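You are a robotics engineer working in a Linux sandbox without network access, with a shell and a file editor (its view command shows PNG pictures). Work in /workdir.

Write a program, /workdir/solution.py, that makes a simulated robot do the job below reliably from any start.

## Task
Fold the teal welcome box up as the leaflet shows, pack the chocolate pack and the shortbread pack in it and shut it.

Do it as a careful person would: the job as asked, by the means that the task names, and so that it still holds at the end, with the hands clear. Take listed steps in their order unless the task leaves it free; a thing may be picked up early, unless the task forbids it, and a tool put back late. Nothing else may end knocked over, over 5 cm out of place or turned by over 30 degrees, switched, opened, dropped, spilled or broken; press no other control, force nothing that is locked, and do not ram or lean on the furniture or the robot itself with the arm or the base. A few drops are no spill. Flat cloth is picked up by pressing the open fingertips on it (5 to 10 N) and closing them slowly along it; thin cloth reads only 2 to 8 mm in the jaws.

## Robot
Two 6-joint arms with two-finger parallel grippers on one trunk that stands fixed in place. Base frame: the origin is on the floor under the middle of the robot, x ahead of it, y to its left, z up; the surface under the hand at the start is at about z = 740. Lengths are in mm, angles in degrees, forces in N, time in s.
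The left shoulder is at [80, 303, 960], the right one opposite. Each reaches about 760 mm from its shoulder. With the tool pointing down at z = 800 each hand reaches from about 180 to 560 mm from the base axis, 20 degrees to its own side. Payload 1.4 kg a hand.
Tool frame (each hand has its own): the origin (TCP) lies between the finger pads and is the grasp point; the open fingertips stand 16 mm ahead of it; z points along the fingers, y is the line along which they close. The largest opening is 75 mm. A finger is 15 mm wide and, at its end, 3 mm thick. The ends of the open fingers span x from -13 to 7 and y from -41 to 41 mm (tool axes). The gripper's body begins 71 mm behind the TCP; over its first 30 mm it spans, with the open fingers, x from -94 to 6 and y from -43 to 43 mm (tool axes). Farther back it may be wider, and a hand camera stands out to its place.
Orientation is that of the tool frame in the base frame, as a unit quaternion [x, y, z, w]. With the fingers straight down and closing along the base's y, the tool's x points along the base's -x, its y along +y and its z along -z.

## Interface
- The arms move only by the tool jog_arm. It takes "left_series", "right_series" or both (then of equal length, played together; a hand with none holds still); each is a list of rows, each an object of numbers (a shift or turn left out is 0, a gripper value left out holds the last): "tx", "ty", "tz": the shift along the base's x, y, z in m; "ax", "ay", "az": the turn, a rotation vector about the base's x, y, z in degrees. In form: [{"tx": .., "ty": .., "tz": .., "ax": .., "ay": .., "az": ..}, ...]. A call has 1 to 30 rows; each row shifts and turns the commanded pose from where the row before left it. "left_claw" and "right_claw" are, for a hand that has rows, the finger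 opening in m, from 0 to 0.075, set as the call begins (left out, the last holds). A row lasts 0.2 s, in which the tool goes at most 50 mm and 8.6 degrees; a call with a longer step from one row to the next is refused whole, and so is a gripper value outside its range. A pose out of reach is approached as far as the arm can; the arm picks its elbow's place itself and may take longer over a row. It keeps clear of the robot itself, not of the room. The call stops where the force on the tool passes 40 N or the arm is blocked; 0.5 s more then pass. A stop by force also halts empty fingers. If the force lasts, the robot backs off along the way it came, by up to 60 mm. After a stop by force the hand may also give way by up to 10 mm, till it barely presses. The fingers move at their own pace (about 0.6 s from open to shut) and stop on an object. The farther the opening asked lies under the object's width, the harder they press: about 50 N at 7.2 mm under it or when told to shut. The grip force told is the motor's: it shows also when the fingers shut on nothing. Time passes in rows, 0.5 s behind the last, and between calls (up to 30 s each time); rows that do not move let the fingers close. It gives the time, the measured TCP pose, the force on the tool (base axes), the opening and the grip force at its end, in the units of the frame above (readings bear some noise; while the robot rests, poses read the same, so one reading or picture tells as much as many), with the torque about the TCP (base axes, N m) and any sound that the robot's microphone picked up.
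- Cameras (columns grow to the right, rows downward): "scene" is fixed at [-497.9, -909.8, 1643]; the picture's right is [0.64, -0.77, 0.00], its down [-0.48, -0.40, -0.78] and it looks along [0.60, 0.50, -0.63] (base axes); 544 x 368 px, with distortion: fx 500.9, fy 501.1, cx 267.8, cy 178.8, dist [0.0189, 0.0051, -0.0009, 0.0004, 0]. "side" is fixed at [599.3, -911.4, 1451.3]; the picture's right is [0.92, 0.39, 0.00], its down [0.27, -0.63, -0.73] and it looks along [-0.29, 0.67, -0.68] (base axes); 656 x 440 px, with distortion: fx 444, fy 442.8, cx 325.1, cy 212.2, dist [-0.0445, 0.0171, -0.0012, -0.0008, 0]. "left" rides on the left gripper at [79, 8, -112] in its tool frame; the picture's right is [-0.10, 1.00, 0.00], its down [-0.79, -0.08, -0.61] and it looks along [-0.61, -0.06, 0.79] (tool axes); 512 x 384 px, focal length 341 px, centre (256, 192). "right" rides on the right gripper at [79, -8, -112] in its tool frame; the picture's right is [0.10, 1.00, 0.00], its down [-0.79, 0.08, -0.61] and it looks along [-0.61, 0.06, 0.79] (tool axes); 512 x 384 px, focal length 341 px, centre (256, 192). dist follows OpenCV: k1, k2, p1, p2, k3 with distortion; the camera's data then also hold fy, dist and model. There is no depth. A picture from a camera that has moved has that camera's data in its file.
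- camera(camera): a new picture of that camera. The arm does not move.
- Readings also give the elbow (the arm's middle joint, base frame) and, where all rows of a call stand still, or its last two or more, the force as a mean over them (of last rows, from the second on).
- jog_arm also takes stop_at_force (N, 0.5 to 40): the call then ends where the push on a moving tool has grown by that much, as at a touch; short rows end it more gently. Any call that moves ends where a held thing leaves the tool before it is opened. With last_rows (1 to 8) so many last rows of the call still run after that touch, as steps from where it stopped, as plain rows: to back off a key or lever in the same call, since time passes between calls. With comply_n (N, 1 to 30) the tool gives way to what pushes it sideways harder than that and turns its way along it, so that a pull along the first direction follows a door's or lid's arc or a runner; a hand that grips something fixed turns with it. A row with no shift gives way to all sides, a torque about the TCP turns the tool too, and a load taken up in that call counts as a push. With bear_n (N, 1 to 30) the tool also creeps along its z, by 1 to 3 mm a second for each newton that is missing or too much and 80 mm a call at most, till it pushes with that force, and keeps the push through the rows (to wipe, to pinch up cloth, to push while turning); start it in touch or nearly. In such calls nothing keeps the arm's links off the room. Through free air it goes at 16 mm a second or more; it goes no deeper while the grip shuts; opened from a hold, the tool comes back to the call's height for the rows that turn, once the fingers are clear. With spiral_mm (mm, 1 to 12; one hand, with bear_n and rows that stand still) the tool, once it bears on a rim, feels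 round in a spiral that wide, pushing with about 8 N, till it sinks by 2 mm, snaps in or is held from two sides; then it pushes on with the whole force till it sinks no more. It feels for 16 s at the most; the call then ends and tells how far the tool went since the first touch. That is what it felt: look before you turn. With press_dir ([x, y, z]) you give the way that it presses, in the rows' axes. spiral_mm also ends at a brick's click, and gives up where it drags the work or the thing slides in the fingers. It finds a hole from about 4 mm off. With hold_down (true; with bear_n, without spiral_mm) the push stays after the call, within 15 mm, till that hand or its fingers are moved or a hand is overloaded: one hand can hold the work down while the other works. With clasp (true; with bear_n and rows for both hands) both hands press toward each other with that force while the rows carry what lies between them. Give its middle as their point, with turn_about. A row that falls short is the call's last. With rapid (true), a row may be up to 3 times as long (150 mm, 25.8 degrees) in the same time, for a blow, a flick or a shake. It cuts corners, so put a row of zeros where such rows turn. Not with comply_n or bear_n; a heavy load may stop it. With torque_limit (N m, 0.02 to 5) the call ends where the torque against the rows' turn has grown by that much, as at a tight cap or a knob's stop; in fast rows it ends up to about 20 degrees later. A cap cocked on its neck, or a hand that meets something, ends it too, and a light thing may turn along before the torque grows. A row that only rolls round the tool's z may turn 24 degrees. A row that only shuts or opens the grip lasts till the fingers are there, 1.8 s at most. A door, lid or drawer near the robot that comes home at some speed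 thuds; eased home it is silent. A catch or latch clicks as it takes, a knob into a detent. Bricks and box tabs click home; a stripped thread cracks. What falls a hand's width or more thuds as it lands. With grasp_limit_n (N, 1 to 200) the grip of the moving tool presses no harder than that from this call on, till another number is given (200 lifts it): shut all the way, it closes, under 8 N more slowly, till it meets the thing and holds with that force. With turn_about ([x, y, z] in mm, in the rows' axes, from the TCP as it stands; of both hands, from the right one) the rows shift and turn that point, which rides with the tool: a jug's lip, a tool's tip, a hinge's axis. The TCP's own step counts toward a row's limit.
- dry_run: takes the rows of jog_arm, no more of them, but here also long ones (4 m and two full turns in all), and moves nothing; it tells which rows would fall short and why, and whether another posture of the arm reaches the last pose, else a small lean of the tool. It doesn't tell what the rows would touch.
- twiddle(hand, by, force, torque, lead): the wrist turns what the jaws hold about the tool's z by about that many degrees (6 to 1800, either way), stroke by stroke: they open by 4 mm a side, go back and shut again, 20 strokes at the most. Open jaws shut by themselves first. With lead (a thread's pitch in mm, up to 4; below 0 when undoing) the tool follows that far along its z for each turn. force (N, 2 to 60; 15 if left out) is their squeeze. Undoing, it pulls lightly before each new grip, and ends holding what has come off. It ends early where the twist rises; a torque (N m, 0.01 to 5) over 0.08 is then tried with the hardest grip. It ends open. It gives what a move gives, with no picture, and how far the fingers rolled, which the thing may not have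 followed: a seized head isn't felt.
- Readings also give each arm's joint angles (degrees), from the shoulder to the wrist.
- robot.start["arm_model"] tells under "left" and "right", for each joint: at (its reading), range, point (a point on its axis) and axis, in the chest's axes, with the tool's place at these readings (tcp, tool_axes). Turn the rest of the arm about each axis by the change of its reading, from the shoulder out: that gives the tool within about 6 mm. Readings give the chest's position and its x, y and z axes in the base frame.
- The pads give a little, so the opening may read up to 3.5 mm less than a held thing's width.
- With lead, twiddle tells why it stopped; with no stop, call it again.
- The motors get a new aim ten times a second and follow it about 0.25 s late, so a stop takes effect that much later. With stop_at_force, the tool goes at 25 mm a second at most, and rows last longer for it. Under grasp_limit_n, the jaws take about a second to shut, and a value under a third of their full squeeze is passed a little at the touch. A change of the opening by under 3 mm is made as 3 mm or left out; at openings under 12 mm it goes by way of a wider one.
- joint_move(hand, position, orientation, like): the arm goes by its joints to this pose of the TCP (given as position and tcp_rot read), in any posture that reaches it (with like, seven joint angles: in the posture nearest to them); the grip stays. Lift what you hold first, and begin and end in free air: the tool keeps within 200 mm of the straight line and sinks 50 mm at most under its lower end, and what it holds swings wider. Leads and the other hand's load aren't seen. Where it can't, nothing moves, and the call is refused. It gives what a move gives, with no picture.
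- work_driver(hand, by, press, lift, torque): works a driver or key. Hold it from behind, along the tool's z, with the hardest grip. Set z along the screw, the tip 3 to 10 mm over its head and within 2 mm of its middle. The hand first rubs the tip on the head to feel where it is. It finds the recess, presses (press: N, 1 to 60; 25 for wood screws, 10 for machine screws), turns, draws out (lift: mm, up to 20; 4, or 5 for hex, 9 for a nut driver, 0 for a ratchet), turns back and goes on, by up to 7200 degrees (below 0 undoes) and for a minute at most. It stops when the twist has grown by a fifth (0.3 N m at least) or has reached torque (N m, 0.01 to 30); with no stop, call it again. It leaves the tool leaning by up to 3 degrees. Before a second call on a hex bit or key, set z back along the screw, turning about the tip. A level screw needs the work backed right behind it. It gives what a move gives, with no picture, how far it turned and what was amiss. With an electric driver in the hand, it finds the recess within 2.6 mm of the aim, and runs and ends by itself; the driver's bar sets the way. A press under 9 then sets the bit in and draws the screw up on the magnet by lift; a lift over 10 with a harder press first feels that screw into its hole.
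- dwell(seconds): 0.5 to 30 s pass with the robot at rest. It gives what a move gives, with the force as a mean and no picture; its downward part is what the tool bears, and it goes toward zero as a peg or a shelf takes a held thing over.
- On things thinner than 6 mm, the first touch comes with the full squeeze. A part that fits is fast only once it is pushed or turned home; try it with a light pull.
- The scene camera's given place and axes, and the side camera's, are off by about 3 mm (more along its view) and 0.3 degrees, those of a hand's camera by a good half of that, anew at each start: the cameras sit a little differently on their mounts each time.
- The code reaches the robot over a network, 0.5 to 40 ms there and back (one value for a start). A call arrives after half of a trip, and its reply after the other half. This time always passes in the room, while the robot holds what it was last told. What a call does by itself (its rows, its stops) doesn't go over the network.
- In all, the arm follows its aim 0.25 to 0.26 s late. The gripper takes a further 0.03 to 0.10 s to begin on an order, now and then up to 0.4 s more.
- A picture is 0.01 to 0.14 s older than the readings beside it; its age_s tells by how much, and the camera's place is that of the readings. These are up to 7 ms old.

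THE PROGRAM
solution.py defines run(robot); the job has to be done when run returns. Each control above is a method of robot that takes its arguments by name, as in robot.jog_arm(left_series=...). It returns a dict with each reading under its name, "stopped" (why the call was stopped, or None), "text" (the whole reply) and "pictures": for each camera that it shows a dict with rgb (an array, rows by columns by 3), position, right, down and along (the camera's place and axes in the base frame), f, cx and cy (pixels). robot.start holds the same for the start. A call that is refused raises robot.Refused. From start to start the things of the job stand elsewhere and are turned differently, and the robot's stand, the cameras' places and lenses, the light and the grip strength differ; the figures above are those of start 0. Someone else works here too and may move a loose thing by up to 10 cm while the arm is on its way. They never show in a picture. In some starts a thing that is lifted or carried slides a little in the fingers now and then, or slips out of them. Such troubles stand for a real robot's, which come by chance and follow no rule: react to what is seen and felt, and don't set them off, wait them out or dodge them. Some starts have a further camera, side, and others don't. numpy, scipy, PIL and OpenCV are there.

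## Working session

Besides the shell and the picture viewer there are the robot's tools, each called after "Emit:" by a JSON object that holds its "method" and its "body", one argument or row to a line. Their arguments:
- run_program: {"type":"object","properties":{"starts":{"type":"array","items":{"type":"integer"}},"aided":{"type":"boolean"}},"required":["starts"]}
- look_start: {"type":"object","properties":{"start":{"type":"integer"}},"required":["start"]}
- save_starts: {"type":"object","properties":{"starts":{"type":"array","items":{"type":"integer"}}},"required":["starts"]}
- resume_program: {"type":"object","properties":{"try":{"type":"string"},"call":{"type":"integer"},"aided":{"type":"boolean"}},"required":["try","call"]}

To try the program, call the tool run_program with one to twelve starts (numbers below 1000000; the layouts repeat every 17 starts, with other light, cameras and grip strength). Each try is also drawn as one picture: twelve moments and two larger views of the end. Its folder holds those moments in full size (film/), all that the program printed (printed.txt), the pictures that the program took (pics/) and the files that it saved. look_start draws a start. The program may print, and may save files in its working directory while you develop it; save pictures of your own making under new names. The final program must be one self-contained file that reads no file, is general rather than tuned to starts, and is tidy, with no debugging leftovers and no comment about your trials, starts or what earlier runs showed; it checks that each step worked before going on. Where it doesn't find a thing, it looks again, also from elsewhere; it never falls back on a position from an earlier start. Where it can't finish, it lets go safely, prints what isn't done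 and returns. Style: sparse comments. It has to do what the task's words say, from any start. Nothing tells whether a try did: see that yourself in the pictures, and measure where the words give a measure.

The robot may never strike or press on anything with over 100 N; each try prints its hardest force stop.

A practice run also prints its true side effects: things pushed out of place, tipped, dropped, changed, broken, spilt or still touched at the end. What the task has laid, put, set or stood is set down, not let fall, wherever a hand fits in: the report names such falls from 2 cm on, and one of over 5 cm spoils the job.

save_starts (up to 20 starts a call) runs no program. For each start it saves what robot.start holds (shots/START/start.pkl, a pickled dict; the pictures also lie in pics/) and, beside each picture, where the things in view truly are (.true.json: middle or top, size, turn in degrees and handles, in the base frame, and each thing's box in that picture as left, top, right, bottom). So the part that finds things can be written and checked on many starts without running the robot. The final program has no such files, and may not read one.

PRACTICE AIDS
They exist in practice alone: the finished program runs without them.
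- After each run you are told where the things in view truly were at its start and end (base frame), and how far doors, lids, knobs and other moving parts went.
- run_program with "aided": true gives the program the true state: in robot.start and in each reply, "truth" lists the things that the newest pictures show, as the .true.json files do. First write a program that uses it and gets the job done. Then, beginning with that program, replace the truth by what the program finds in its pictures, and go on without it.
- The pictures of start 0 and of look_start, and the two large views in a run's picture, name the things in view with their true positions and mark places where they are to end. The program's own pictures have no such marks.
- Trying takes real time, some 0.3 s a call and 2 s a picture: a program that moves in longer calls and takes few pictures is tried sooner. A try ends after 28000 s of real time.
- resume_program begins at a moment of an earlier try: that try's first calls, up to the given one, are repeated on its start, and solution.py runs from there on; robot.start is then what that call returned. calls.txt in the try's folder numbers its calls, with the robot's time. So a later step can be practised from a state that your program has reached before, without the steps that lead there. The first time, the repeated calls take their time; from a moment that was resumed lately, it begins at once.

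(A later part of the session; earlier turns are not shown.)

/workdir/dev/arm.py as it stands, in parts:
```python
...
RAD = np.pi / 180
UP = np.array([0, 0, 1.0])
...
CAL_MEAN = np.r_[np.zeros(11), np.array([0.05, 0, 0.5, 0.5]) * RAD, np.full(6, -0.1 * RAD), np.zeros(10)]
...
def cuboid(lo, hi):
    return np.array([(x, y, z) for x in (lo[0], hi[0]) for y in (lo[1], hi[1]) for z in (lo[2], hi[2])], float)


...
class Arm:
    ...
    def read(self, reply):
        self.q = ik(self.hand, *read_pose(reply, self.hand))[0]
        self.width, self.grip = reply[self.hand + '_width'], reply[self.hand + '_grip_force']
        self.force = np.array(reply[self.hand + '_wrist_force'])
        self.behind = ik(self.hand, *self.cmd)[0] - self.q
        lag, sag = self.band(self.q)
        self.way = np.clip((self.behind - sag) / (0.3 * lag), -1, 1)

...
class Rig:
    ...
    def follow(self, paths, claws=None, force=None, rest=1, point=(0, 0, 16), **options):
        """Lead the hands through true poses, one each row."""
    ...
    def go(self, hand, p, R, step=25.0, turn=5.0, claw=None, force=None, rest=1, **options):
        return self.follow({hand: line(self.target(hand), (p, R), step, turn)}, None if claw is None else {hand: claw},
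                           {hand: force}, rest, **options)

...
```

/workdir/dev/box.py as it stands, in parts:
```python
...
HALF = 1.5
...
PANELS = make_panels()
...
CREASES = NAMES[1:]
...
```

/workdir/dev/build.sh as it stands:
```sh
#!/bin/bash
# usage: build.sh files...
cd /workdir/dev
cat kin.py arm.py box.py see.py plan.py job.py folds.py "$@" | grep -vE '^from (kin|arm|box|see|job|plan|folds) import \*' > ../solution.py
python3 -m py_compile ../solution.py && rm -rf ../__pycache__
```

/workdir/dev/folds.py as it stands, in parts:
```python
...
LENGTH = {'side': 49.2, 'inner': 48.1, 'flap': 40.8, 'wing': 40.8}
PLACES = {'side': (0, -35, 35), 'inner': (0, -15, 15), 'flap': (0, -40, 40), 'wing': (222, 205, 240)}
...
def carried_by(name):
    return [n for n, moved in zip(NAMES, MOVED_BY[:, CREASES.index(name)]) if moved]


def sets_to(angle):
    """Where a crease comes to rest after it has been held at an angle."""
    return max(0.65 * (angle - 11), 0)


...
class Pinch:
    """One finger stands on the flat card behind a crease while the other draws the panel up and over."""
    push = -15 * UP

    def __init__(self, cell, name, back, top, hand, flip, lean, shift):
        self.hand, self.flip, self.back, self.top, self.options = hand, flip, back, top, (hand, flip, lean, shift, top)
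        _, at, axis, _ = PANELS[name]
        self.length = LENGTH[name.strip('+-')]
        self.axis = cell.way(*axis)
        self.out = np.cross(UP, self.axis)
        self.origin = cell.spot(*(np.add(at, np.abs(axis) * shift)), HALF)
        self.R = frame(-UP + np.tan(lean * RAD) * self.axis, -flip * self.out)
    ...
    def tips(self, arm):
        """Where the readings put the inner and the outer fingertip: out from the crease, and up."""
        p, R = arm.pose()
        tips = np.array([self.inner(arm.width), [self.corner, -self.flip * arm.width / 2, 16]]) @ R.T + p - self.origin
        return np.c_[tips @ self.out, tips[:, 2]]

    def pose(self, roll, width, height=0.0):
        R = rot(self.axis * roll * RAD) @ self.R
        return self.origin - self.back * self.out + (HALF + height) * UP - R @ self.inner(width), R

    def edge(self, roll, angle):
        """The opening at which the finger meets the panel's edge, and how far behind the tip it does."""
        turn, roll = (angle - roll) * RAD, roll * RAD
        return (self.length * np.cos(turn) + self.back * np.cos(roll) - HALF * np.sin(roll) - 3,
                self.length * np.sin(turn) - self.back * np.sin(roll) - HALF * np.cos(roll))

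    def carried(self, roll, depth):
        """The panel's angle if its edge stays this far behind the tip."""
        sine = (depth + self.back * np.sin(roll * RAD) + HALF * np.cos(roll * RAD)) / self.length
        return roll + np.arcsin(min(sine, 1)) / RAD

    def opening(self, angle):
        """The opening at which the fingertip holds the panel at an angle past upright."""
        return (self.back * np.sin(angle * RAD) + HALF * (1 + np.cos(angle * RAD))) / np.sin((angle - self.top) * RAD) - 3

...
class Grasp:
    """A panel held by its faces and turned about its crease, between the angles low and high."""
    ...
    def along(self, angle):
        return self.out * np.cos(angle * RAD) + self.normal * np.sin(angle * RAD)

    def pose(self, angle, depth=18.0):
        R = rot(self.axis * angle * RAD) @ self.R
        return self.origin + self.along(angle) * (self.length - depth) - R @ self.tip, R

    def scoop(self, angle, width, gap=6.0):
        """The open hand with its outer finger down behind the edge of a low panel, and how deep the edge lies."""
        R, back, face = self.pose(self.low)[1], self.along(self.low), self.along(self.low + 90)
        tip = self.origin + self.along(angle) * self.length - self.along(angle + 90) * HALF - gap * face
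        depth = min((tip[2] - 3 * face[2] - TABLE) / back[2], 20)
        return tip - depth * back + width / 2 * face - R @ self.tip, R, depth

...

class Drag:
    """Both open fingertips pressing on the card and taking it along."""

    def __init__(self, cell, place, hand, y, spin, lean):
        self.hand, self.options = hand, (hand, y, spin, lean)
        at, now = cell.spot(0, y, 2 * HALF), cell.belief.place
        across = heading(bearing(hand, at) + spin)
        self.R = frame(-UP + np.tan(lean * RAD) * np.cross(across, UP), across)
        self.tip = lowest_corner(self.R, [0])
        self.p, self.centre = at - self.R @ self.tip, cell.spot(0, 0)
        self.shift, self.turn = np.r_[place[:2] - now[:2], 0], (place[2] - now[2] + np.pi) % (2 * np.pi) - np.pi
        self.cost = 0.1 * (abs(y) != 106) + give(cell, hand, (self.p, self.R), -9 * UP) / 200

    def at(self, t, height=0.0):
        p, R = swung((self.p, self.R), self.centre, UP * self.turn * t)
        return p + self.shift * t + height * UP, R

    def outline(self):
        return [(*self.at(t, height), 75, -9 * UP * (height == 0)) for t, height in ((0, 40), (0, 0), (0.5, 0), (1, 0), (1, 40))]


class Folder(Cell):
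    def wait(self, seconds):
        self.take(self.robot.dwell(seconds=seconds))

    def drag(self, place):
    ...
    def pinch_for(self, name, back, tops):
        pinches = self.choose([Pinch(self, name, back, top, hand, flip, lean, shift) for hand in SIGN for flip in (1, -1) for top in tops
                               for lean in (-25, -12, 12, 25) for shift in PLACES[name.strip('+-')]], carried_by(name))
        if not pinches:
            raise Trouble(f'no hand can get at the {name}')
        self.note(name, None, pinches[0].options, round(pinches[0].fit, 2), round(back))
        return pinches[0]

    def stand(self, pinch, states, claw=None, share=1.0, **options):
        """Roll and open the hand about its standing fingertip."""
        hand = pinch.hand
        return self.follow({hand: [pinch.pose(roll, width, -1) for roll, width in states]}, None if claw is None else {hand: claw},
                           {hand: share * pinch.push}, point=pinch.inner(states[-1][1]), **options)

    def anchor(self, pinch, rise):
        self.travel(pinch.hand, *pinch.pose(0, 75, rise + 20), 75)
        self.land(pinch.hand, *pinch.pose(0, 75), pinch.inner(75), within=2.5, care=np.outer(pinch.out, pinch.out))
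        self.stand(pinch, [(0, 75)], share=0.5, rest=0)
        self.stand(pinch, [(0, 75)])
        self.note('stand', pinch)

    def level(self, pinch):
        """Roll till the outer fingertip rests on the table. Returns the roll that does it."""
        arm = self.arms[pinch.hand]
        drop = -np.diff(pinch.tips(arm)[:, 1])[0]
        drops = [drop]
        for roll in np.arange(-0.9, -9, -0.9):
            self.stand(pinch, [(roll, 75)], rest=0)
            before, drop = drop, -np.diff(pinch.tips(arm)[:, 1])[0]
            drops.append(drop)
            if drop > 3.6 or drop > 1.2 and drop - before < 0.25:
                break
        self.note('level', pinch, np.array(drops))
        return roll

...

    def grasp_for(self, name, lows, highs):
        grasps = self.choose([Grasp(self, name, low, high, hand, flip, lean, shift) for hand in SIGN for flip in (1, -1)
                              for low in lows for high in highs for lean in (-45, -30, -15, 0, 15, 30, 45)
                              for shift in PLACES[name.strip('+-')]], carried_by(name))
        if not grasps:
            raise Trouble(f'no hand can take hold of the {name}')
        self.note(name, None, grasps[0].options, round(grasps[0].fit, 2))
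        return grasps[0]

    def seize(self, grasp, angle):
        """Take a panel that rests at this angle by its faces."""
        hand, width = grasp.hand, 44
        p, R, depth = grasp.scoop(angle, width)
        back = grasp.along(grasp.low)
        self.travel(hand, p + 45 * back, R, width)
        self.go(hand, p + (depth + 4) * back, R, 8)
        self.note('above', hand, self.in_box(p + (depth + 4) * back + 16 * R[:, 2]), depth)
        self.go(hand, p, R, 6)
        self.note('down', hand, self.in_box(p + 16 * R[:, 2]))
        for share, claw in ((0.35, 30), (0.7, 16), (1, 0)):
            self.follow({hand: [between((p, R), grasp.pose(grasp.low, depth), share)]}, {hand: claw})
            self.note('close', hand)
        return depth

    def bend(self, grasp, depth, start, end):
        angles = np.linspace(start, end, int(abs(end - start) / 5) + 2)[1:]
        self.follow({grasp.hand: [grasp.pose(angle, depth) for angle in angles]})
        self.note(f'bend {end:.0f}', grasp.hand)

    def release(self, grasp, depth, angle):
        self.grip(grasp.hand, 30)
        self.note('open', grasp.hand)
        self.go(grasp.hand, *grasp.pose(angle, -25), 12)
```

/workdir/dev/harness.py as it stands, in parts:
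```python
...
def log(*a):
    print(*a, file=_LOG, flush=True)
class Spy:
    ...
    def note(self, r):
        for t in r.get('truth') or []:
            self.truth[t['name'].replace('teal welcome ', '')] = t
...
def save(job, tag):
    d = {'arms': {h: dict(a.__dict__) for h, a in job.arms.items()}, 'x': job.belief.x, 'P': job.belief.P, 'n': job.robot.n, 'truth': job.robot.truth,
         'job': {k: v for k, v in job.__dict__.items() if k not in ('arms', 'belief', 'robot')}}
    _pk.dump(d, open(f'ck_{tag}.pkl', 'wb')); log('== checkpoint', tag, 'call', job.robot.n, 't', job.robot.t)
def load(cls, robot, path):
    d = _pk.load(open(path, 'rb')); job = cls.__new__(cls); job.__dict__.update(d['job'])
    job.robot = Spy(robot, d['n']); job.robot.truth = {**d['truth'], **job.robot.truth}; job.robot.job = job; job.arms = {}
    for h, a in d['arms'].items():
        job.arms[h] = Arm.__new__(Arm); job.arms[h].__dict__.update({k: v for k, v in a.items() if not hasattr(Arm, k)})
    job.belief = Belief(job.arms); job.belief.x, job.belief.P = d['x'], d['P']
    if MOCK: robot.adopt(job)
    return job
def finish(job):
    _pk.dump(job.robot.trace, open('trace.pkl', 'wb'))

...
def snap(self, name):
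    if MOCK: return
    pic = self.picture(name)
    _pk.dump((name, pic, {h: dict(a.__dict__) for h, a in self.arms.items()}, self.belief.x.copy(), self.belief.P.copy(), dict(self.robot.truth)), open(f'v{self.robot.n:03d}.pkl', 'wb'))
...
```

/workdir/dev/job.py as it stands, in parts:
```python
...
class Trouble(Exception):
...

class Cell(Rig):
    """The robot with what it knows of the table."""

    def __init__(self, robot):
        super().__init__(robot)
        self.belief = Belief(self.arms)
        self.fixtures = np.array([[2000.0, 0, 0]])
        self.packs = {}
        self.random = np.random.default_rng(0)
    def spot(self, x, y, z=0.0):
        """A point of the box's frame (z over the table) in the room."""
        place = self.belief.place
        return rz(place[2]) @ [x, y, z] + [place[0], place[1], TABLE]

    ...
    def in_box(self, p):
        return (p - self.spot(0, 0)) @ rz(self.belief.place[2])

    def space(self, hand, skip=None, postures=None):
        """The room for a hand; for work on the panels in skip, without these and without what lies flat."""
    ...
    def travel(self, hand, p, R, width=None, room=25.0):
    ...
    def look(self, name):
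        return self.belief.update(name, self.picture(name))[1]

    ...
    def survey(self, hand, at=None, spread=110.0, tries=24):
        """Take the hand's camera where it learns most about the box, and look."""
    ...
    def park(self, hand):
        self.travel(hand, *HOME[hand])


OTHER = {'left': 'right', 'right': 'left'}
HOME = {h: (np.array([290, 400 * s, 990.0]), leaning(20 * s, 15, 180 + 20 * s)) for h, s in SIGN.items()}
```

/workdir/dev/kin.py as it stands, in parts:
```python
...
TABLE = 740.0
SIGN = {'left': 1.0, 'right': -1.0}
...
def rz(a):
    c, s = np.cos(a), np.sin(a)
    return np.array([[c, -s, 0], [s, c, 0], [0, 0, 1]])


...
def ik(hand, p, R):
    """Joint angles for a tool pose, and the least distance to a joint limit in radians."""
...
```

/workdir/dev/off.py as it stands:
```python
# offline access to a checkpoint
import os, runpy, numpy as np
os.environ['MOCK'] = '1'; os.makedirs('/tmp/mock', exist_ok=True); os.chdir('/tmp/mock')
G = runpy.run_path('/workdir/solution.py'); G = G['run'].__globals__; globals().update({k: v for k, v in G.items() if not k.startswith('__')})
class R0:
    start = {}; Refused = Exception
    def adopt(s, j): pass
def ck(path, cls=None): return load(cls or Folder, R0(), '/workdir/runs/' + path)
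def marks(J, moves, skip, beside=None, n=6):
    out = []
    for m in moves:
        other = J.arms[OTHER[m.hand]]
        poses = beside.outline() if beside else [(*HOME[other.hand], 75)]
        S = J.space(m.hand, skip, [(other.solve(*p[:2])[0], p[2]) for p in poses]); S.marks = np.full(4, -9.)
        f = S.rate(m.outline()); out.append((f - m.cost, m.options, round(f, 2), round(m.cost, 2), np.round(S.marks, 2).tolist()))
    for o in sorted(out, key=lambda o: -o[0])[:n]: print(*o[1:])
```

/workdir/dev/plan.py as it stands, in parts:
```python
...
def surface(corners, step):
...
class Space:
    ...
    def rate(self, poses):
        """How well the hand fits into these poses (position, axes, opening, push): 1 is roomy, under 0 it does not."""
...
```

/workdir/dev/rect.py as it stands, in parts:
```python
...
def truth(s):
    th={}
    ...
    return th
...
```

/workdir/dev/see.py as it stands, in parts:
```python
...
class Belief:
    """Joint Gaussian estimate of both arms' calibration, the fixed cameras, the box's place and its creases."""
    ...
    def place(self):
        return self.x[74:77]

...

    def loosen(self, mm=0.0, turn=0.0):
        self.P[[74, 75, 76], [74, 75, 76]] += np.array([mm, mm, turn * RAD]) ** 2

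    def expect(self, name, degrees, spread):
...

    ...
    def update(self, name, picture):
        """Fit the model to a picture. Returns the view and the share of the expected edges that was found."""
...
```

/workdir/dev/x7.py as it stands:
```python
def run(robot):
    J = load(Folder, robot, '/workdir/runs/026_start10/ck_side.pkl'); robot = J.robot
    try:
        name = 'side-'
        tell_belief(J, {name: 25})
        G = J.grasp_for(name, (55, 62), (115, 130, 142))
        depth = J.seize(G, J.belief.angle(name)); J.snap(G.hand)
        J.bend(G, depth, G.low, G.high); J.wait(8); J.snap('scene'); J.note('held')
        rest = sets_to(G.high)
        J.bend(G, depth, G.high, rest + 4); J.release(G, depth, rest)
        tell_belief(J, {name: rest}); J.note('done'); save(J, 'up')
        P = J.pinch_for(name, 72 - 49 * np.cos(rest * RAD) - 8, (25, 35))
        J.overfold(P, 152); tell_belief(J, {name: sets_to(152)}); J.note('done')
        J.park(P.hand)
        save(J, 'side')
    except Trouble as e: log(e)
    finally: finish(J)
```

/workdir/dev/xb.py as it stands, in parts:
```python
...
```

```bash
cd /workdir/dev; python3 - <<'E'
s = open('folds.py').read()
a = s.index('    def scoop(self, angle, width, gap=6.0):'); b = s.index('class Drag:')
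s = s[:a] + '''    def edge(self, angle):
        return self.origin + self.along(angle) * self.length - self.along(angle + 90) * HALF

    def depth(self, angle, gap):
        """How deep the edge of a low panel can lie between the fingers."""
        face = self.along(self.low + 90)
        return min((self.edge(angle)[2] - (gap + 3) * face[2] - TABLE) / self.along(self.low)[2], 20)

    def scoop(self, angle, width, depth, gap=0.0):
        """The open hand with its outer finger behind the edge of a low panel."""
        R = self.pose(self.low)[1]
        return self.edge(angle) - depth * self.along(self.low) + (width / 2 - gap) * self.along(self.low + 90) - R @ self.tip, R

    def outline(self):
        return [(*self.scoop(20, 56, depth, 7), 56, 0 * UP) for depth in (-30, 14)] + [
            (*self.pose(angle), 3, 0 * UP) for angle in np.linspace(self.low, self.high, 4)]


''' + s[b:]
a = s.index('    def seize(self, grasp, angle):'); b = s.index('    def bend(')
s = s[:a] + '''    def seize(self, grasp, angle):
        """Take a panel that rests at this angle by its faces. It rights itself between the closing fingers."""
        hand, width, depth = grasp.hand, 56, grasp.depth(angle, 7)
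        self.travel(hand, *grasp.scoop(angle, width, -25, 7), width)
        self.go(hand, *grasp.scoop(angle, width, -4, 7), 8)
        self.note('above', hand, self.in_box(grasp.scoop(angle, width, -4, 7)[0]), self.in_box(self.arms[hand].pose()[0]), round(depth, 1))
        self.go(hand, *grasp.scoop(angle, width, depth + 1, 7), 6)
        self.note('down', hand, self.in_box(grasp.scoop(angle, width, depth, 7)[0]), self.in_box(self.arms[hand].pose()[0]))
        for a in np.linspace(angle, grasp.low, 6)[[0, 1, 2, 3, 5]]:
            askew = (grasp.low - a) * RAD
            width = min((depth * np.sin(askew) + 3) / np.cos(askew), width - 4)
            self.follow({hand: [grasp.scoop(a, width, depth)]}, {hand: max(width - 1, 0) * (a < grasp.low)})
            self.note(f'close {a:.0f} {width:.0f}', hand, self.arms[hand].grip)
        return depth

''' + s[b:]
open('folds.py', 'w').write(s)
E
sed -i 's/(55, 62), (115, 130, 142)/(65, 72, 80), (115, 130, 142)/' x7.py
./build.sh harness.py xb.py x7.py && python3 mock.py && cut -c1-150 /tmp/mock/log.txt
```

```text
mock calls 36 sim 52 real 4
148 side-  ('right', 1, -30, 0, 80, 142) 1 T 349,-24 y179 side-=26
   ! 149 jog_arm 
   ! 150 jog_arm 
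150 above tip [-118.4   -4.2   32.4] w 56.0 F [0 0 0] [-119.7    2.8   45.1] [-120.7    3.8   46.1] 19.5 T 349,-24 y179 side-=26
   ! 151 jog_arm 
151 down tip [-114.2   -4.2    8.3] w 56.0 F [0 0 0] [-115.6    2.8   22. ] [-116.5    3.8   22. ] T 349,-24 y179 side-=26
   ! 152 jog_arm 
152 close 25 33 tip [-117.4   -6.     8. ] w 32.069254847306 F [0 0 0] 9 T 349,-24 y179 side-=26
   ! 153 jog_arm 
153 close 36 23 tip [-117.2   -5.7   13.8] w 21.994679211747574 F [0 0 0] 9 T 349,-24 y179 side-=26
   ! 154 jog_arm 
154 close 47 16 tip [-116.6   -4.3   21. ] w 15.236003626690543 F [0 0 0] 9 T 349,-24 y179 side-=26
   ! 155 jog_arm 
155 close 58 11 tip [-111.    -4.    26.5] w 10.111294624057273 F [0 0 0] 9 T 349,-24 y179 side-=26
   ! 156 jog_arm 
156 close 80 3 tip [-97.4  -4.5  33.3] w 2 F [0 0 0] 9 T 349,-24 y179 side-=26
   ! 157 jog_arm 
157 bend 142 tip [-66.5  -5.1  22.2] w 2 F [0 0 0] T 349,-24 y179 side-=26
   ! 158 dwell 
158 held  T 349,-24 y179 side-=26
   ! 159 jog_arm 
159 bend 89 tip [-91.7  -5.9  34.7] w 2 F [0 0 0] T 349,-24 y179 side-=26
   ! 160 jog_arm 
160 open tip [-91.7  -5.9  34.7] w 30.0 F [0 0 0] T 349,-24 y179 side-=26
   ! 161 jog_arm 
161 done  T 349,-24 y179 side-=26
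== checkpoint up call 161 t 23.0
161 side-  ('right', 1, -12, 0, 35) 1 60 T 349,-24 y179 side-=26
   ! 162 jog_arm 
   ! 163 jog_arm 
   ! 164 jog_arm 
   ! 165 jog_arm 
   ! 166 jog_arm 
166 stand in [-59.2   1.5] out [18.8  1.5] w 75.0 g 9 T 349,-24 y179 side-=26
   ! 167 jog_arm 
   ! 168 jog_arm 
   ! 169 jog_arm 
   ! 170 jog_arm 
170 over 116 in [-58.2   1.8] out [-13.   33.7] w 52.32283315485612 g 9 T 349,-24 y179 side-=26
   ! 171 dwell 
   ! 172 jog_arm 
   ! 173 jog_arm 
173 over 134 in [-58.2   1.8] out [-22.2  27.2] w 41.05809014009167 g 9 T 349,-24 y179 side-=26
   ! 174 dwell 
   ! 175 jog_arm 
   ! 176 jog_arm 
176 over 152 in [-58.2   1.8] out [-32.3  20.1] w 28.735817983476448 g 9 T 349,-24 y179 side-=26
   ! 177 dwell 
   ! 178 dwell 
178 held in [-58.2   1.8] out [-32.3  20.1] w 28.735817983476448 g 9 T 349,-24 y179 side-=26
   ! 179 jog_arm 
   ! 180 jog_arm 
   ! 181 jog_arm 
   ! 182 jog_arm 
   ! 183 jog_arm 
183 done  T 349,-24 y179 side-=26
   ! 184 jog_arm 
== checkpoint side call 184 t 52.20000000000001
```

```bash
cd /workdir/dev; sed -i "s/extra = \[l for l in r\['text'\].split('\\\\n') if not/extra = [l for l in r['text'].split('\\\\n') if l and not/" harness.py; grep -n "extra = " harness.py | cut -c1-120; ./build.sh harness.py xb.py x7.py; cat > /workdir/dev/L <<'E'
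#!/bin/bash
cd /workdir/runs; d=$(ls -d [0-9]* | tail -1); echo $d; cut -c1-${1:-150} $d/log.txt | tail -n ${2:-200}
E
chmod +x L
```

```text
20:            extra = [l for l in r['text'].split('\n') if l and not l.startswith(('stops so far', 'time', 'left_', 'ri
```

Emit:
{"method": "resume_program", "body": {
  "try": "026_start10",
  "call": 148,
  "aided": true
}}

```text
start 10: the program ran to its end; ended at 288 s after 41 calls; force stops 0; side effects: none; picture: runs/027_start10/film.png
truly, at the start (base frame, mm): teal welcome box middle [354.0, -43.0, 741.0], turned 177.0 degrees; chocolate pack middle [479.0, 314.0, 749.0], turned 81.0 degrees; teal welcome box inside top [354.0, -45.0, 743.0], turned 177.0 degrees; shortbread pack middle [265.0, 203.0, 750.0], turned 0.0 degrees; teal welcome box right side middle [238.0, -37.0, 741.0], turned to 0.0 degrees (shut 90.0, open 0.0); teal welcome box inner wall middle [363.0, 118.0, 741.0], turned to 0.0 degrees (shut 90.0, open 0.0); teal welcome box right front ear middle [244.0, 70.0, 741.0], turned to -0.0 degrees (shut 90.0, open 0.0); teal welcome box wall top middle [362.0, 91.0, 741.0], turned to -0.0 degrees (shut 90.0, open 0.0); teal welcome box right back ear middle [232.0, -142.0, 741.0], turned to 0.0 degrees (shut 90.0, open 0.0); teal welcome box front wall middle [360.0, 63.0, 741.0], turned to -0.0 degrees (shut 90.0, open 0.0); teal welcome box back wall middle [348.0, -150.0, 741.0], turned to -0.0 degrees (shut 90.0, open 0.0); teal welcome box left side middle [470.0, -50.0, 741.0], turned to 0.0 degrees (shut 90.0, open 0.0); teal welcome box right lid wing middle [237.0, -248.0, 741.0], turned to 0.0 degrees (shut 90.0, open 0.0); teal welcome box left front ear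 middle [476.0, 57.0, 741.0], turned to -0.0 degrees (shut 90.0, open 0.0); teal welcome box left back ear middle [464.0, -155.0, 741.0], turned to 0.0 degrees (shut 90.0, open 0.0); teal welcome box lid middle [342.0, -250.0, 741.0], turned to 0.0 degrees (shut 90.0, open 0.0)
truly, at the end (base frame, mm): teal welcome box middle [353.0, -17.0, 742.0], turned 178.0 degrees; chocolate pack middle [479.0, 314.0, 749.0], turned 81.0 degrees; teal welcome box inside top [353.0, -19.0, 743.0], turned 178.0 degrees; shortbread pack middle [265.0, 203.0, 750.0], turned 0.0 degrees; teal welcome box lid flap middle [345.0, -321.0, 742.0], turned to 0.0 degrees (shut 90.0, open 0.0); teal welcome box right lid wing middle [242.0, -224.0, 742.0], turned to 0.2 degrees (shut 90.0, open 0.0); teal welcome box lid middle [348.0, -224.0, 741.0], turned to 0.0 degrees (shut 90.0, open 0.0); teal welcome box left lid wing middle [453.0, -230.0, 742.0], turned to 0.1 degrees (shut 90.0, open 0.0); teal welcome box inner wall middle [357.0, 145.0, 742.0], turned to -0.0 degrees (shut 90.0, open 0.0); teal welcome box back wall middle [350.0, -123.0, 742.0], turned to -0.0 degrees (shut 90.0, open 0.0); teal welcome box right back ear middle [234.0, -120.0, 742.0], turned to 0.4 degrees (shut 90.0, open 0.0); teal welcome box wall top middle [357.0, 117.0, 742.0], turned to -0.0 degrees (shut 90.0, open 0.0); teal welcome box left back ear middle [445.0, -125.0, 766.0], turned to 0.0 degrees (shut 90.0, open 0.0); teal welcome box right front ear middle [240.0, 94.0, 742.0], turned to 0.4 degrees (shut 90.0, open 0.0); teal welcome box front wall middle [356.0, 89.0, 742.0], turned to 0.3 degrees (shut 90.0, open 0.0); teal welcome box left front ear middle [450.0, 88.0, 766.0], turned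 to 0.1 degrees (shut 90.0, open 0.0)
truly, parts that move: teal welcome box right side turns from 90 (shut) to 0 (open) degrees: 0 at the start, 0 to 0.5 on the way, 0.5 at the end; teal welcome box inner wall turns from 90 (shut) to 0 (open) degrees: 0 at the start, 0 to 0 on the way, -0 at the end; teal welcome box right front ear turns from 90 (shut) to 0 (open) degrees: -0 at the start, -0 to 0.4 on the way, 0.4 at the end; teal welcome box wall top turns from 90 (shut) to 0 (open) degrees: -0 at the start, -0.1 to -0 on the way, -0 at the end; teal welcome box right back ear turns from 90 (shut) to 0 (open) degrees: 0 at the start, 0 to 0.4 on the way, 0.4 at the end; teal welcome box front wall turns from 90 (shut) to 0 (open) degrees: -0 at the start, -0 to 0.5 on the way, 0.3 at the end; teal welcome box back wall turns from 90 (shut) to 0 (open) degrees: -0 at the start, -0.6 to 0.2 on the way, -0 at the end; teal welcome box left side turns from 90 (shut) to 0 (open) degrees: 0 at the start, 0 to 140 on the way, 82.7 at the end
```

```bash
/workdir/dev/L
```

```text
027_start10
149 side-  ('right', 1, -30, 0, 80, 142) 1 T 349,-24 y179 side-=26
151 above tip [-118.3   -2.6   33.9] w 56.1 F [ 1.4 -0.7  4.5] [-119.4    2.8   45.7] [-120.7    5.4   47.5] 20 T 349,-24 y179 side-=26
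152 down tip [-114.7   -2.5    8.2] w 56.1 F [ 1.5 -0.8  2.9] [-115.3    2.8   22. ] [-117.     5.6   21.8] T 349,-24 y179 side-=26
153 close 26 33 tip [-119.    -4.8    9.8] w 31.9 F [-11.8  -4.3   2. ] 0.0 T 349,-23 y179 side-=25
154 close 37 23 tip [-119.7   -4.3   14.8] w 22.4 F [ 1.4  0.6 -4.4] 2.1 T 349,-23 y179 side-=31
155 close 47 16 tip [-109.7   -5.    23.8] w 15.2 F [ 7.6  1.9 -2.5] 2.5 T 340,-24 y180 z743 t1 side-=39
156 close 58 11 tip [-107.    -5.4   27.6] w 10.3 F [13.6  3.3 -1.3] 12.2 T 341,-23 y180 side-=50
157 close 80 3 tip [-95.2  -6.3  37.1] w 2.6 F [13.3  3.8 -0.6] 22.2 T 346,-19 y178 side-=77
159 bend 142 tip [-64.4  -7.7  24.3] w 2.9 F [1.5 1.1 7.3] T 352,-18 y179 side-=138 fear-=-3 bear-=-3
161 held  T 353,-19 y178 side-=140 fear-=-8 bear-=-8
162 bend 89 tip [-98.3  -8.3  39. ] w 2.4 F [-9.1 -4.4  1.8] T 358,-16 y178 side-=90 fear-=-1 bear-=-1
163 open tip [-92.5  -5.5  37. ] w 30.4 F [-10.2  -3.8   0.5] T 357,-16 y178 side-=83 fear-=-1 bear-=-1
165 done  T 357,-16 y178 side-=83 fear-=-1 bear-=-1
== checkpoint up call 165 t 242.4
165 side-  ('right', 1, -12, 0, 35) 1 60 T 357,-16 y178 side-=83 fear-=-1 bear-=-1
170 stand in [-60.4  -1.8] out [17.2 -1.8] w 74.6 g 0.0 T 357,-16 y178 side-=83 fear-=-1 bear-=-1
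174 over 116 in [-57.9  -2.8] out [-13.2  29.1] w 51.9 g 0.1 T 357,-16 y178 side-=112 fear-=-1 bear-=-1
177 over 134 in [-56.7  -3. ] out [-20.9  22.4] w 40.9 g 0.0 T 357,-16 y178 side-=124 fear-=-1 bear-=-1
180 over 152 in [-54.3  -2.4] out [-28.2  16.7] w 29.3 g 2.9 T 357,-17 y178 side-=138 fear-=-7 bear-=-6
182 held in [-54.4  -2.6] out [-28.4  16.6] w 29.3 g 3.1 T 356,-17 y178 side-=138 fear-=-8 bear-=-8
188 done  T 353,-17 y178 side-=83
== checkpoint side call 189 t 287.9
```

```bash
cd /workdir/runs; cut -c1-140 023_start10/log.txt | head -70; echo; cut -c1-150 026_start10/log.txt | head -36
```

```text
side- ('right', 1, -12, 0) 23
35 stand in [-24.3   0.2] out [53.3 -4.9] w 74.8 g 0.0 lead 70 T 354,-43,741 y177 t0 
36 pinch 69 in [-15.6  -3.4] out [49.9 -6.1] w 62.5 g 9.9 lead 77 T 356,-43,741 y177 t0 
37 roll 39 58 in [-12.1  -2.2] out [19.3 12.6] w 31.7 g 0.0 lead 89 T 355,-44,741 y177 t0 side-=9
side- ('right', 1, -12, 0) 23
48 stand in [-23.7   0.3] out [53.5 -5.2] w 74.4 g 0.0 lead 75 T 346,-45,741 y177 t0 side-=9
49 pinch 69 in [-13.4  -3.2] out [48. -6.] w 58.5 g 13.9 lead 78 T 350,-44,741 y177 t0 side-=9
50 roll 49 52 in [-11.7  -3.1] out [30.4 18.1] w 44.2 g 11.7 lead 96 T 342,-45,741 y178 t0 side-=36
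side- ('right', 1, -12, 0) 24
61 stand in [-25.6   0.4] out [52. -5.] w 74.8 g 0.0 lead 73 T 333,-46,741 y178 t0 side-=15
62 pinch 69 in [-15.4  -2.6] out [46.5 -5.4] w 59.0 g 13.3 lead 75 T 337,-46,741 y178 t0 side-=15
   ! 63 jog_arm stopped in row 20 (right hand): the force on the tool passed its limit at 40 N (the readings are from after the stop); the c
63 roll 56 51 in [-7.8  1.5] out [36.4 22.2] w 45.8 g 1.7 lead 103 T 328,-46,741 y179 t0 side-=39
side- ('right', 1, 12, 35) 25
77 stand in [-25.8  -0.1] out [51.6 -4.6] w 74.6 g 0.1 lead 55 T 321,-46,742 y179 t0 side-=18
78 pinch 68 in [-17.5  -2.1] out [46.9 -4.7] w 61.4 g 12.6 lead 62 T 324,-46,741 y179 t0 side-=18
79 roll 60 52 in [-12.4  -2.3] out [29.3 18.9] w 43.8 g 7.2 lead 80 T 316,-46,741 y180 t0 side-=48
== checkpoint side call 86 t 167.2
flap ('right', 1, -12, 0) 31
91 stand in [-31.1  -0. ] out [46.6 -3.4] w 74.8 g 0.0 lead 38 T 308,-46,742 y-180 t0 side-=23
   ! 92 jog_arm right hand out of reach, approached as far as the arm can: row 1 (row 1: the arm would meet the robot's body; short by 3.0 m
92 pinch 69 in [-21.6  -0.7] out [42.  -3.4] w 60.7 g 10.6 lead 41 T 307,-50,742 y-180 t0 side-=23
   ! 94 jog_arm right hand out of reach, approached as far as the arm can: row 8 (row 8: the arm would meet the robot's body; short by 3.0 m
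94 roll 47 54 in [-21.6  -2.4] out [39.3  3.9] w 58.3 g 8.7 lead 45 T 307,-49,741 y-180 t0 side-=23 flap=12
wing- ('right', 1, 12, 222) 31
106 stand in [-32.7   0.8] out [44.9 -4.7] w 74.8 g 0.1 lead 49 T 307,-39,742 y-180 t0 side-=23
107 pinch 69 in [-21.   -1.7] out [42.5 -4.5] w 60.5 g 11.6 lead 53 T 309,-40,742 y-179 t0 side-=23
108 roll 47 54 in [-24.8  -2.6] out [ 8.  12.4] w 33.0 g 0.1 lead 76 T 302,-39,742 y-180 t0 side-=23 wing-=14
inner ('left', -1, 12, -18) 24
120 stand in [-23.6  -1.1] out [54.  -5.8] w 74.8 g 0.0 lead 46 T 298,-38,742 y180 t0 side-=23 wing-=14
121 pinch 69 in [-18.9  -2.5] out [51.5 -5.7] w 67.5 g 8.8 lead 37 T 298,-36,742 y180 t0 side-=23 wing-=14
122 roll 40 63 in [-11.7  -2.1] out [8.3 6.4] w 18.7 g 0.0 lead 25 T 299,-32,742 y180 t0 side-=23 wing-=14

36 side-  ('right', 1, -12, 35, 25) 0.83 23 T 376,-20 y178 
41 stand in [-24.4  -2.2] out [53.6 -2.5] w 75.0 g 0.2 T 376,-20 y178 
45 level in [-23.1  -1.2] out [54.4 -5. ] w 74.6 g 0.1 [0.3 1.4 2.4 2.9 3.8] T 376,-20 y178 
46 pinch 65 in [-14.4  -2.7] out [53. -5.] w 64.5 g 0.0 T 379,-20 y178 
47 pinch 61 in [-14.4  -2.8] out [51.7 -4.8] w 63.1 g 14.6 T 379,-20 y178 
48  roll 14 in [-17.   -3.2] out [45.4 13.3] w 61.6 g 7.1 T 379,-20 y178 side-=23
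49  roll 23 in [-16.6  -3.8] out [38.3 20.4] w 57.0 g 0.1 T 377,-20 y179 side-=5
50  roll 25 in [-15.7  -3.9] out [35.1 20.8] w 53.5 g 0.0 T 378,-20 y178 side-=5
55 side-  ('right', 1, -12, 35, 25) 0.76 23 T 376,-20 y179 side-=5
60 stand in [-23.3  -2.2] out [54.5 -2.2] w 74.8 g 0.1 T 376,-20 y179 side-=5
65 level in [-22.1  -0.7] out [55.1 -5.2] w 74.4 g 0.1 [0.  1.  1.6 2.8 3.5 4.5] T 376,-21 y179 side-=5
66 pinch 65 in [-12.3  -2.5] out [55.7 -5.3] w 65.1 g 0.1 T 377,-20 y179 side-=5
67 pinch 61 in [-11.8  -2.8] out [52.1 -5.2] w 60.9 g 0.1 T 378,-20 y179 side-=5
68 pinch 57 in [-11.6  -2.7] out [49.  -4.8] w 57.6 g 3.2 T 379,-20 y178 side-=5
69 pinch 53 in [-8.7 -3. ] out [47.4 -4.5] w 53.2 g 4.6 T 378,-20 y179 side-=7
74 side-  ('right', 1, -12, 35, 25) 0.84 23 T 374,-21 y179 side-=7
79 stand in [-24.2  -2.3] out [53.4 -2.6] w 74.6 g 0.0 T 374,-21 y179 side-=7
84 level in [-22.8  -0.6] out [54.2 -5. ] w 74.1 g 0.1 [0.2 1.3 2.3 3.  3.6 4.4] T 375,-21 y179 side-=7
85 pinch 65 in [-13.7  -2.3] out [54.2 -5. ] w 64.9 g 0.1 T 375,-21 y179 side-=7
86 pinch 61 in [-13.4  -2.6] out [50.3 -4.9] w 60.7 g 0.0 T 376,-20 y179 side-=7
87 pinch 57 in [-12.5  -2.9] out [48.8 -4.9] w 58.3 g 9.7 T 377,-20 y179 side-=8
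88  roll 11 in [-15.2  -3.2] out [43.5  9.9] w 57.2 g 3.4 T 377,-20 y179 side-=26
89  roll 18 in [-14.5  -3.7] out [38.8 15.1] w 53.5 g 0.8 T 375,-21 y179 side-=32
90  roll 25 in [-14.6  -4.5] out [34.  19.7] w 51.3 g 3.9 T 375,-21 y179 side-=40
96 side-  ('right', 1, -12, 35, 25) 1 25 T 372,-21 y179 side-=19
101 stand in [-25.4  -1.8] out [52.2 -1.9] w 74.6 g 0.1 T 372,-21 y179 side-=19
102 pinch 64 in [-24.3  -2.1] out [44.7 -3.3] w 66.0 g 8.3 T 373,-21 y179 side-=19
103  roll 5 in [-24.4  -2.7] out [43.4  2.9] w 65.1 g 3.5 T 373,-21 y179 side-=27
104  roll 11 in [-22.4  -2.9] out [40.6  9.6] w 61.2 g 0.2 T 372,-21 y179 side-=35
105  roll 17 in [-22.7  -3.5] out [36.1 14.7] w 58.5 g 2.0 T 372,-21 y179 side-=43
106  roll 21 in [-22.2  -3.7] out [32.8 17.9] w 56.1 g 2.9 T 372,-21 y179 side-=48
107  roll 25 in [-21.4  -4.2] out [28.1 19.5] w 51.9 g 0.0 T 368,-21 y179 side-=48
112 side-  ('right', 1, -12, 35, 25) 1 26 T 367,-21 y179 side-=21
117 stand in [-27.3  -2.1] out [50.5 -1.9] w 74.8 g 0.1 T 367,-21 y179 side-=21
118 pinch 64 in [-25.   -1.9] out [43.1 -2.2] w 65.1 g 7.7 T 367,-22 y179 side-=22
119  roll 5 in [-25.1  -2.1] out [41.8  3.6] w 64.2 g 2.1 T 367,-22 y179 side-=29
```

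```bash
cd /workdir/dev; cat > o2.py <<'E'
exec(open('/workdir/dev/off.py').read())
J = ck('024_start10/ck_placed.pkl')
for a in J.arms.values(): a.cal = CAL_MEAN.copy()
import sys
def best(name):
    sp = {hand: J.space(hand, carried_by(name), [(ik(OTHER[hand], *HOME[OTHER[hand]])[0], 75)]) for hand in SIGN}
    for high in (142, 130, 120, 110):
        for lean in (0, -15, 15, -30, 30, -45, 45, -60, 60):
            for hand in SIGN:
                for flip in (1, -1):
                    for shift in PLACES[name.strip('+-')]:
                        g = Grasp(J, name, 80, high, hand, flip, lean, shift)
                        if sp[hand].rate(g.outline()) > 0.3: return f'{high}{hand[0]}{lean:+d}'
    return '-'
for yaw in (160, 180, 200):
  for x, y in ((350, -20), (400, -20), (350, 60), (400, 60)):
    J.belief.place[:] = x, y, yaw * RAD
    print(yaw, x, y, *[f'{n}:{best(n):8s}' for n in ('side+', 'side-', 'wing+', 'wing-', 'flap', 'inner')], flush=True)
E
time python3 o2.py
```

```text
160 350 -20 side+:130l-30  side-:142r-15  wing+:-        wing-:142r+15  flap:142r+0   inner:142l+15 
160 400 -20 side+:142r+30  side-:142r-30  wing+:-        wing-:142r+0   flap:142r+0   inner:142l+15 
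160 350 60 side+:130l-30  side-:142r-15  wing+:-        wing-:142r+15  flap:130r+0   inner:142l+0  
160 400 60 side+:142r+30  side-:142r-30  wing+:-        wing-:142r+0   flap:142r-30  inner:142l+0  
180 350 -20 side+:-        side-:142r-30  wing+:-        wing-:142r+0   flap:142r+0   inner:142l+30 
180 400 -20 side+:142l-45  side-:-        wing+:130r+15  wing-:142r+0   flap:142r+0   inner:142l+30 
180 350 60 side+:-        side-:142l+15  wing+:-        wing-:142r+0   flap:142r+0   inner:142l+15 
180 400 60 side+:142l-45  side-:142l+45  wing+:130r+15  wing-:142r+0   flap:142r-15  inner:142l+15 
200 350 -20 side+:130r+30  side-:142l+15  wing+:130l-45  wing-:-        flap:142r+0   inner:120l+0  
200 400 -20 side+:142l-30  side-:142l+30  wing+:120r-15  wing-:-        flap:142r+0   inner:142r+30 
200 350 60 side+:-        side-:142l+0   wing+:130l-45  wing-:-        flap:142r+0   inner:130l+0  
200 400 60 side+:142l-30  side-:142l+15  wing+:130l-45  wing-:-        flap:142r+0   inner:142l+30 
real	0m42.121s
user	0m42.245s
sys	0m0.052s
```

```bash
cd /workdir/dev; python3 - <<'E'
s = open('folds.py').read()
a = s.index('    def level(self, pinch):'); b = s.index('    def grasp_for(')
s = s[:a] + '''    def level(self, pinch, drop):
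        """Roll till the outer fingertip is this much lower than the inner one. Returns the roll that does it."""
        arm, roll = self.arms[pinch.hand], 0.0
        for _ in range(10):
            missing = drop + np.diff(pinch.tips(arm)[:, 1])[0]
            if missing < 0.25:
                break
            roll -= np.clip(0.7 * missing, 0.4, 1.4)
            self.stand(pinch, [(roll, 75)], rest=0)
        self.note('level', pinch, round(roll, 1))
        return roll

    def jaws(self, pinch, roll, width, step=9.0):
        """Change the opening in steps, the hand moving so that the standing finger stays."""
        now = self.arms[pinch.hand].width
        for w in np.linspace(now, width, int(abs(width - now) / step) + 2)[1:]:
            self.stand(pinch, [(roll, w)], w, rest=0)

    def leave(self, pinch, roll):
        width = self.arms[pinch.hand].width
        self.stand(pinch, [(roll, width)], share=0.3, rest=0)
        self.follow({pinch.hand: [pinch.pose(roll * (1 - k / 6), width, 12 * k) for k in range(1, 7)]})

    def nip(self, pinch, roll, claw):
        """Close in steps till the outer finger presses on the panel's edge."""
        for k in range(5):
            self.stand(pinch, [(roll + 0.5 * max(k - 1, 0), claw + 2)], claw)
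            self.note(f'nip {claw:.0f}', pinch)
            if self.arms[pinch.hand].grip > 4.5:
                break
            claw -= 3.1
        return claw

    def pry(self, pinch, angle):
        """Pinch a low panel by its edge and roll it up till it keeps a bend."""
        arm, roll, claw = self.arms[pinch.hand], -1.0, pinch.edge(-2, angle)[0] - 3
        self.anchor(pinch, pinch.length * np.sin(angle * RAD))
        if angle < 4:
            claw = self.nip(pinch, self.level(pinch, self.random.uniform(2.3, 3.3)), claw)
            self.stand(pinch, [(r, claw + 2) for r in np.linspace(-1, 13, 7)])
            self.note(' first', pinch)
            self.wait(5)
            self.note(' held', pinch)
            claw = min(arm.width + 7, 75)
            self.jaws(pinch, 13, claw)
            self.stand(pinch, [(r, claw) for r in np.linspace(10, roll, 4)])
            claw -= 6
        claw = self.nip(pinch, roll, claw)
        for k, rolls in enumerate(np.array_split(np.linspace(1, pinch.top, 10), 3)):
            self.stand(pinch, [(r, claw + 2 - 3 * k) for r in rolls], claw - 3.1 * k, rest=0)
            self.note(f' roll {rolls[-1]:.0f}', pinch)
        self.wait(5)
        self.note(' held', pinch)
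        self.jaws(pinch, pinch.top, 75, 12)
        self.leave(pinch, pinch.top)

    def overfold(self, pinch, angle):
        self.anchor(pinch, pinch.length)
        self.stand(pinch, [(roll, 75) for roll in np.linspace(0, pinch.top, 6)])
        for a in np.linspace(angle - 36, angle, 3):
            self.jaws(pinch, pinch.top, pinch.opening(a))
            self.note(f'over {a:.0f}', pinch)
            self.wait(2)
        self.wait(6)
        self.note('held', pinch)
        self.jaws(pinch, pinch.top, 70, 14)
        self.leave(pinch, pinch.top)

''' + s[b:]
s += '''
    def check(self, hand, name, angle, spread):
        """See where a crease has come to rest."""
        self.belief.expect(name, angle, spread)
        self.belief.loosen(6, 2)
        if self.look(hand) < 0.6 or self.belief.doubt(name) > 1.5:
            _, at, axis, _ = PANELS[name]
            self.survey(hand, self.spot(*np.add(at, np.abs(axis) * PLACES[name.strip('+-')][0])), 50)
        return self.belief.angle(name)

    def raise_panel(self, name, highs):
        length = LENGTH[name.strip('+-')]
        for _ in range(10):
            angle = self.belief.angle(name)
            if angle > sets_to(highs[0]) - 6:
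                return
            if angle < 11:
                pinch = self.pinch_for(name, 72 - length, (25,))
                self.pry(pinch, angle)
                self.check(pinch.hand, name, 14, 9)
            else:
                grasp = self.grasp_for(name, (65, 72, 80), highs)
                depth, rest = self.seize(grasp, angle), sets_to(grasp.high)
                self.bend(grasp, depth, grasp.low, grasp.high)
                self.wait(9)
                self.note('held')
                self.bend(grasp, depth, grasp.high, rest + 4)
                self.release(grasp, depth, rest)
                self.check(grasp.hand, name, rest, 10)
        raise Trouble(f'the {name} does not stay up')
'''
s = s.replace('''        self.anchor(pinch, pinch.length * np.sin(angle * RAD))
        if angle < 4:''', '''        self.anchor(pinch, pinch.length * np.sin(max(angle, 0) * RAD))
        if angle < 4:''')
s = s.replace('''    def carried(self, roll, depth):
        """The panel's angle if its edge stays this far behind the tip."""
        sine = (depth + self.back * np.sin(roll * RAD) + HALF * np.cos(roll * RAD)) / self.length
        return roll + np.arcsin(min(sine, 1)) / RAD

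''', '')
s = s.replace("    push = -15 * UP\n", "    push = -13 * UP\n")
open('folds.py', 'w').write(s)
s = open('see.py').read()
s = s.replace('''    def loosen(self''', '''    def doubt(self, name):
        k = 77 + CREASES.index(name)
        return np.sqrt(self.P[k, k]) / RAD

    def loosen(self''')
open('see.py', 'w').write(s)
s = open('job.py').read()
s = s.replace('''class Cell(Rig):''', '''class Pack:
    def __init__(self, size, centre, yaw):
        self.size, self.centre, self.yaw = np.array(size, float), np.array(centre, float), yaw

    def corners(self):
        return cuboid(-self.size / 2, self.size / 2) @ rz(self.yaw).T + self.centre

    def cloud(self):
        return surface(self.corners(), 6)


class Cell(Rig):''')
open('job.py', 'w').write(s)
E
cat >> xb.py <<'E'
def tell_packs(J):
    for n, size in (('chocolate pack', (115, 50, 19)), ('shortbread pack', (110, 52, 21))):
        t = J.robot.truth[n]; J.packs[n] = Pack(size, t['centre'], t['yaw'] * RAD)
def move_to(J, x, y, yaw=180):
    place = np.array([x, y, yaw * RAD])
    for _ in range(3):
        d = place - J.belief.place; d[2] = (d[2] + np.pi) % (2 * np.pi) - np.pi
        if np.hypot(*d[:2]) < 12 and abs(d[2]) < 4 * RAD: break
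        hand = J.drag(place); J.survey(hand); J.park(hand)
def others_off(J, hand):
    o = OTHER[hand]
    if np.linalg.norm(J.arms[o].pose()[0] - HOME[o][0]) > 40: J.park(o)
_ch = Cell.choose
def _choose(self, moves, skip):
    r = _ch(self, moves, skip)
    if r and not isinstance(r[0], Hold) and not getattr(self, 'paired', False): others_off(self, r[0].hand)
    return r
Cell.choose = _choose
E
cat > x7.py <<'E'
def run(robot):
    J = load(Folder, robot, '/workdir/runs/024_start10/ck_placed.pkl'); robot = J.robot
    try:
        J.snap('scene'); tell_packs(J)
        move_to(J, 355, 0)
        for name in ('side-', 'wing-', 'flap'):
            J.raise_panel(name, (130, 142)); save(J, name)
        move_to(J, 405, 0)
        for name in ('side+', 'wing+'):
            J.raise_panel(name, (130, 142)); save(J, name)
        J.park('left'); J.park('right'); save(J, 'all')
    except Trouble as e: log(e)
    finally: finish(J)
E
python3 - <<'E'
import pickle
d = pickle.load(open('/workdir/runs/024_start10/ck_placed.pkl','rb')); print(d['truth']['chocolate pack'], d['truth']['shortbread pack'])
E
./build.sh harness.py xb.py x7.py && python3 mock.py && cut -c1-150 /tmp/mock/log.txt | grep -v '^[0-9]* *\(nip\|roll\|close\|held\)' | tail -30
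```

```text
{'name': 'chocolate pack', 'centre': [479.0, 314.0, 749.0], 'size': [115.0, 50.0, 19.0], 'yaw': 81.0, 'tilt': 0, 'foot_top_z': [740.0, 759.0]} {'name': 'shortbread pack', 'centre': [265.0, 203.0, 750.0], 'size': [110.0, 52.0, 21.0], 'yaw': 0.0, 'tilt': 0, 'foot_top_z': [740.0, 761.0]}
mock calls 43 sim 66 real 7Traceback (most recent call last):
  File "/workdir/dev/mock.py", line 23, in <module>
    try: G['run'](m)
         ~~~~~~~~^^^
  File "/workdir/solution.py", line 1505, in run
    J.raise_panel(name, (130, 142)); save(J, name)
                                     ~~~~^^^^^^^^^
  File "/workdir/solution.py", line 1438, in save
    _pk.dump(d, open(f'ck_{tag}.pkl', 'wb')); log('== checkpoint', tag, 'call', job.robot.n, 't', job.robot.t)
    ~~~~~~~~^^^^^^^^^^^^^^^^^^^^^^^^^^^^^^^^
_pickle.PicklingError: Can't pickle <class '<run_path>.Pack'>: import of module '<run_path>' failed
```

```bash
cd /workdir/dev; python3 - <<'E'
s = open('harness.py').read()
s = s.replace("not in ('arms', 'belief', 'robot')}}", "not in ('arms', 'belief', 'robot', 'packs')}, 'packs': {n: dict(p.__dict__) for n, p in job.packs.items()}}")
s = s.replace("    job.belief = Belief(job.arms);", """    job.packs = {}
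    for n, p in d.get('packs', {}).items(): job.packs[n] = Pack.__new__(Pack); job.packs[n].__dict__.update(p)
    job.belief = Belief(job.arms);""")
open('harness.py', 'w').write(s)
E
sed -i 's/move_to(J, 355, 0)/move_to(J, 355, -25)/; s/move_to(J, 405, 0)/move_to(J, 405, -25)/' x7.py
./build.sh harness.py xb.py x7.py && python3 mock.py && cut -c1-150 /tmp/mock/log.txt | grep -v '^[0-9]* *\(nip\|roll\|close\|held\|above\|down\|bend\|open\|level\|stand\|first\)' | tail -30
```

```text
mock calls 196 sim 297 real 27
36 drag  ('right', 106, 60, -10) T 376,-20 y178 
42 side-  ('right', 1, -12, 35, 25) 1 23 T 376,-20 y178 
64 side-  ('right', 1, -30, 35, 80, 142) 1 T 376,-20 y178 
== checkpoint side- call 78 t 61.79999999999998
78 wing-  ('right', -1, -12, 222, 25) 1 31 T 376,-20 y178 
100 wing-  ('right', 1, 0, 222, 80, 130) 1 T 376,-20 y178 
== checkpoint wing- call 114 t 113.20000000000003
114 flap  ('right', 1, -12, 0, 25) 1 31 T 376,-20 y178 
136 flap  ('right', 1, 0, 40, 65, 142) 1 T 376,-20 y178 
== checkpoint flap call 150 t 161.00000000000006
150 drag  ('right', 106, 60, 25) T 376,-20 y178 
156 side+  ('right', -1, 12, 0, 25) 1 23 T 376,-20 y178 
179 side+  ('left', 1, -30, 0, 80, 130) 0.99 T 376,-20 y178 
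== checkpoint side+ call 193 t 230.8
194 wing+  ('right', -1, 12, 222, 25) 1 31 T 376,-20 y178 
215 wing+  ('right', -1, 0, 240, 65, 130) 0.24 T 376,-20 y178 
== checkpoint wing+ call 230 t 292.7999999999999
== checkpoint all call 232 t 296.99999999999994
```

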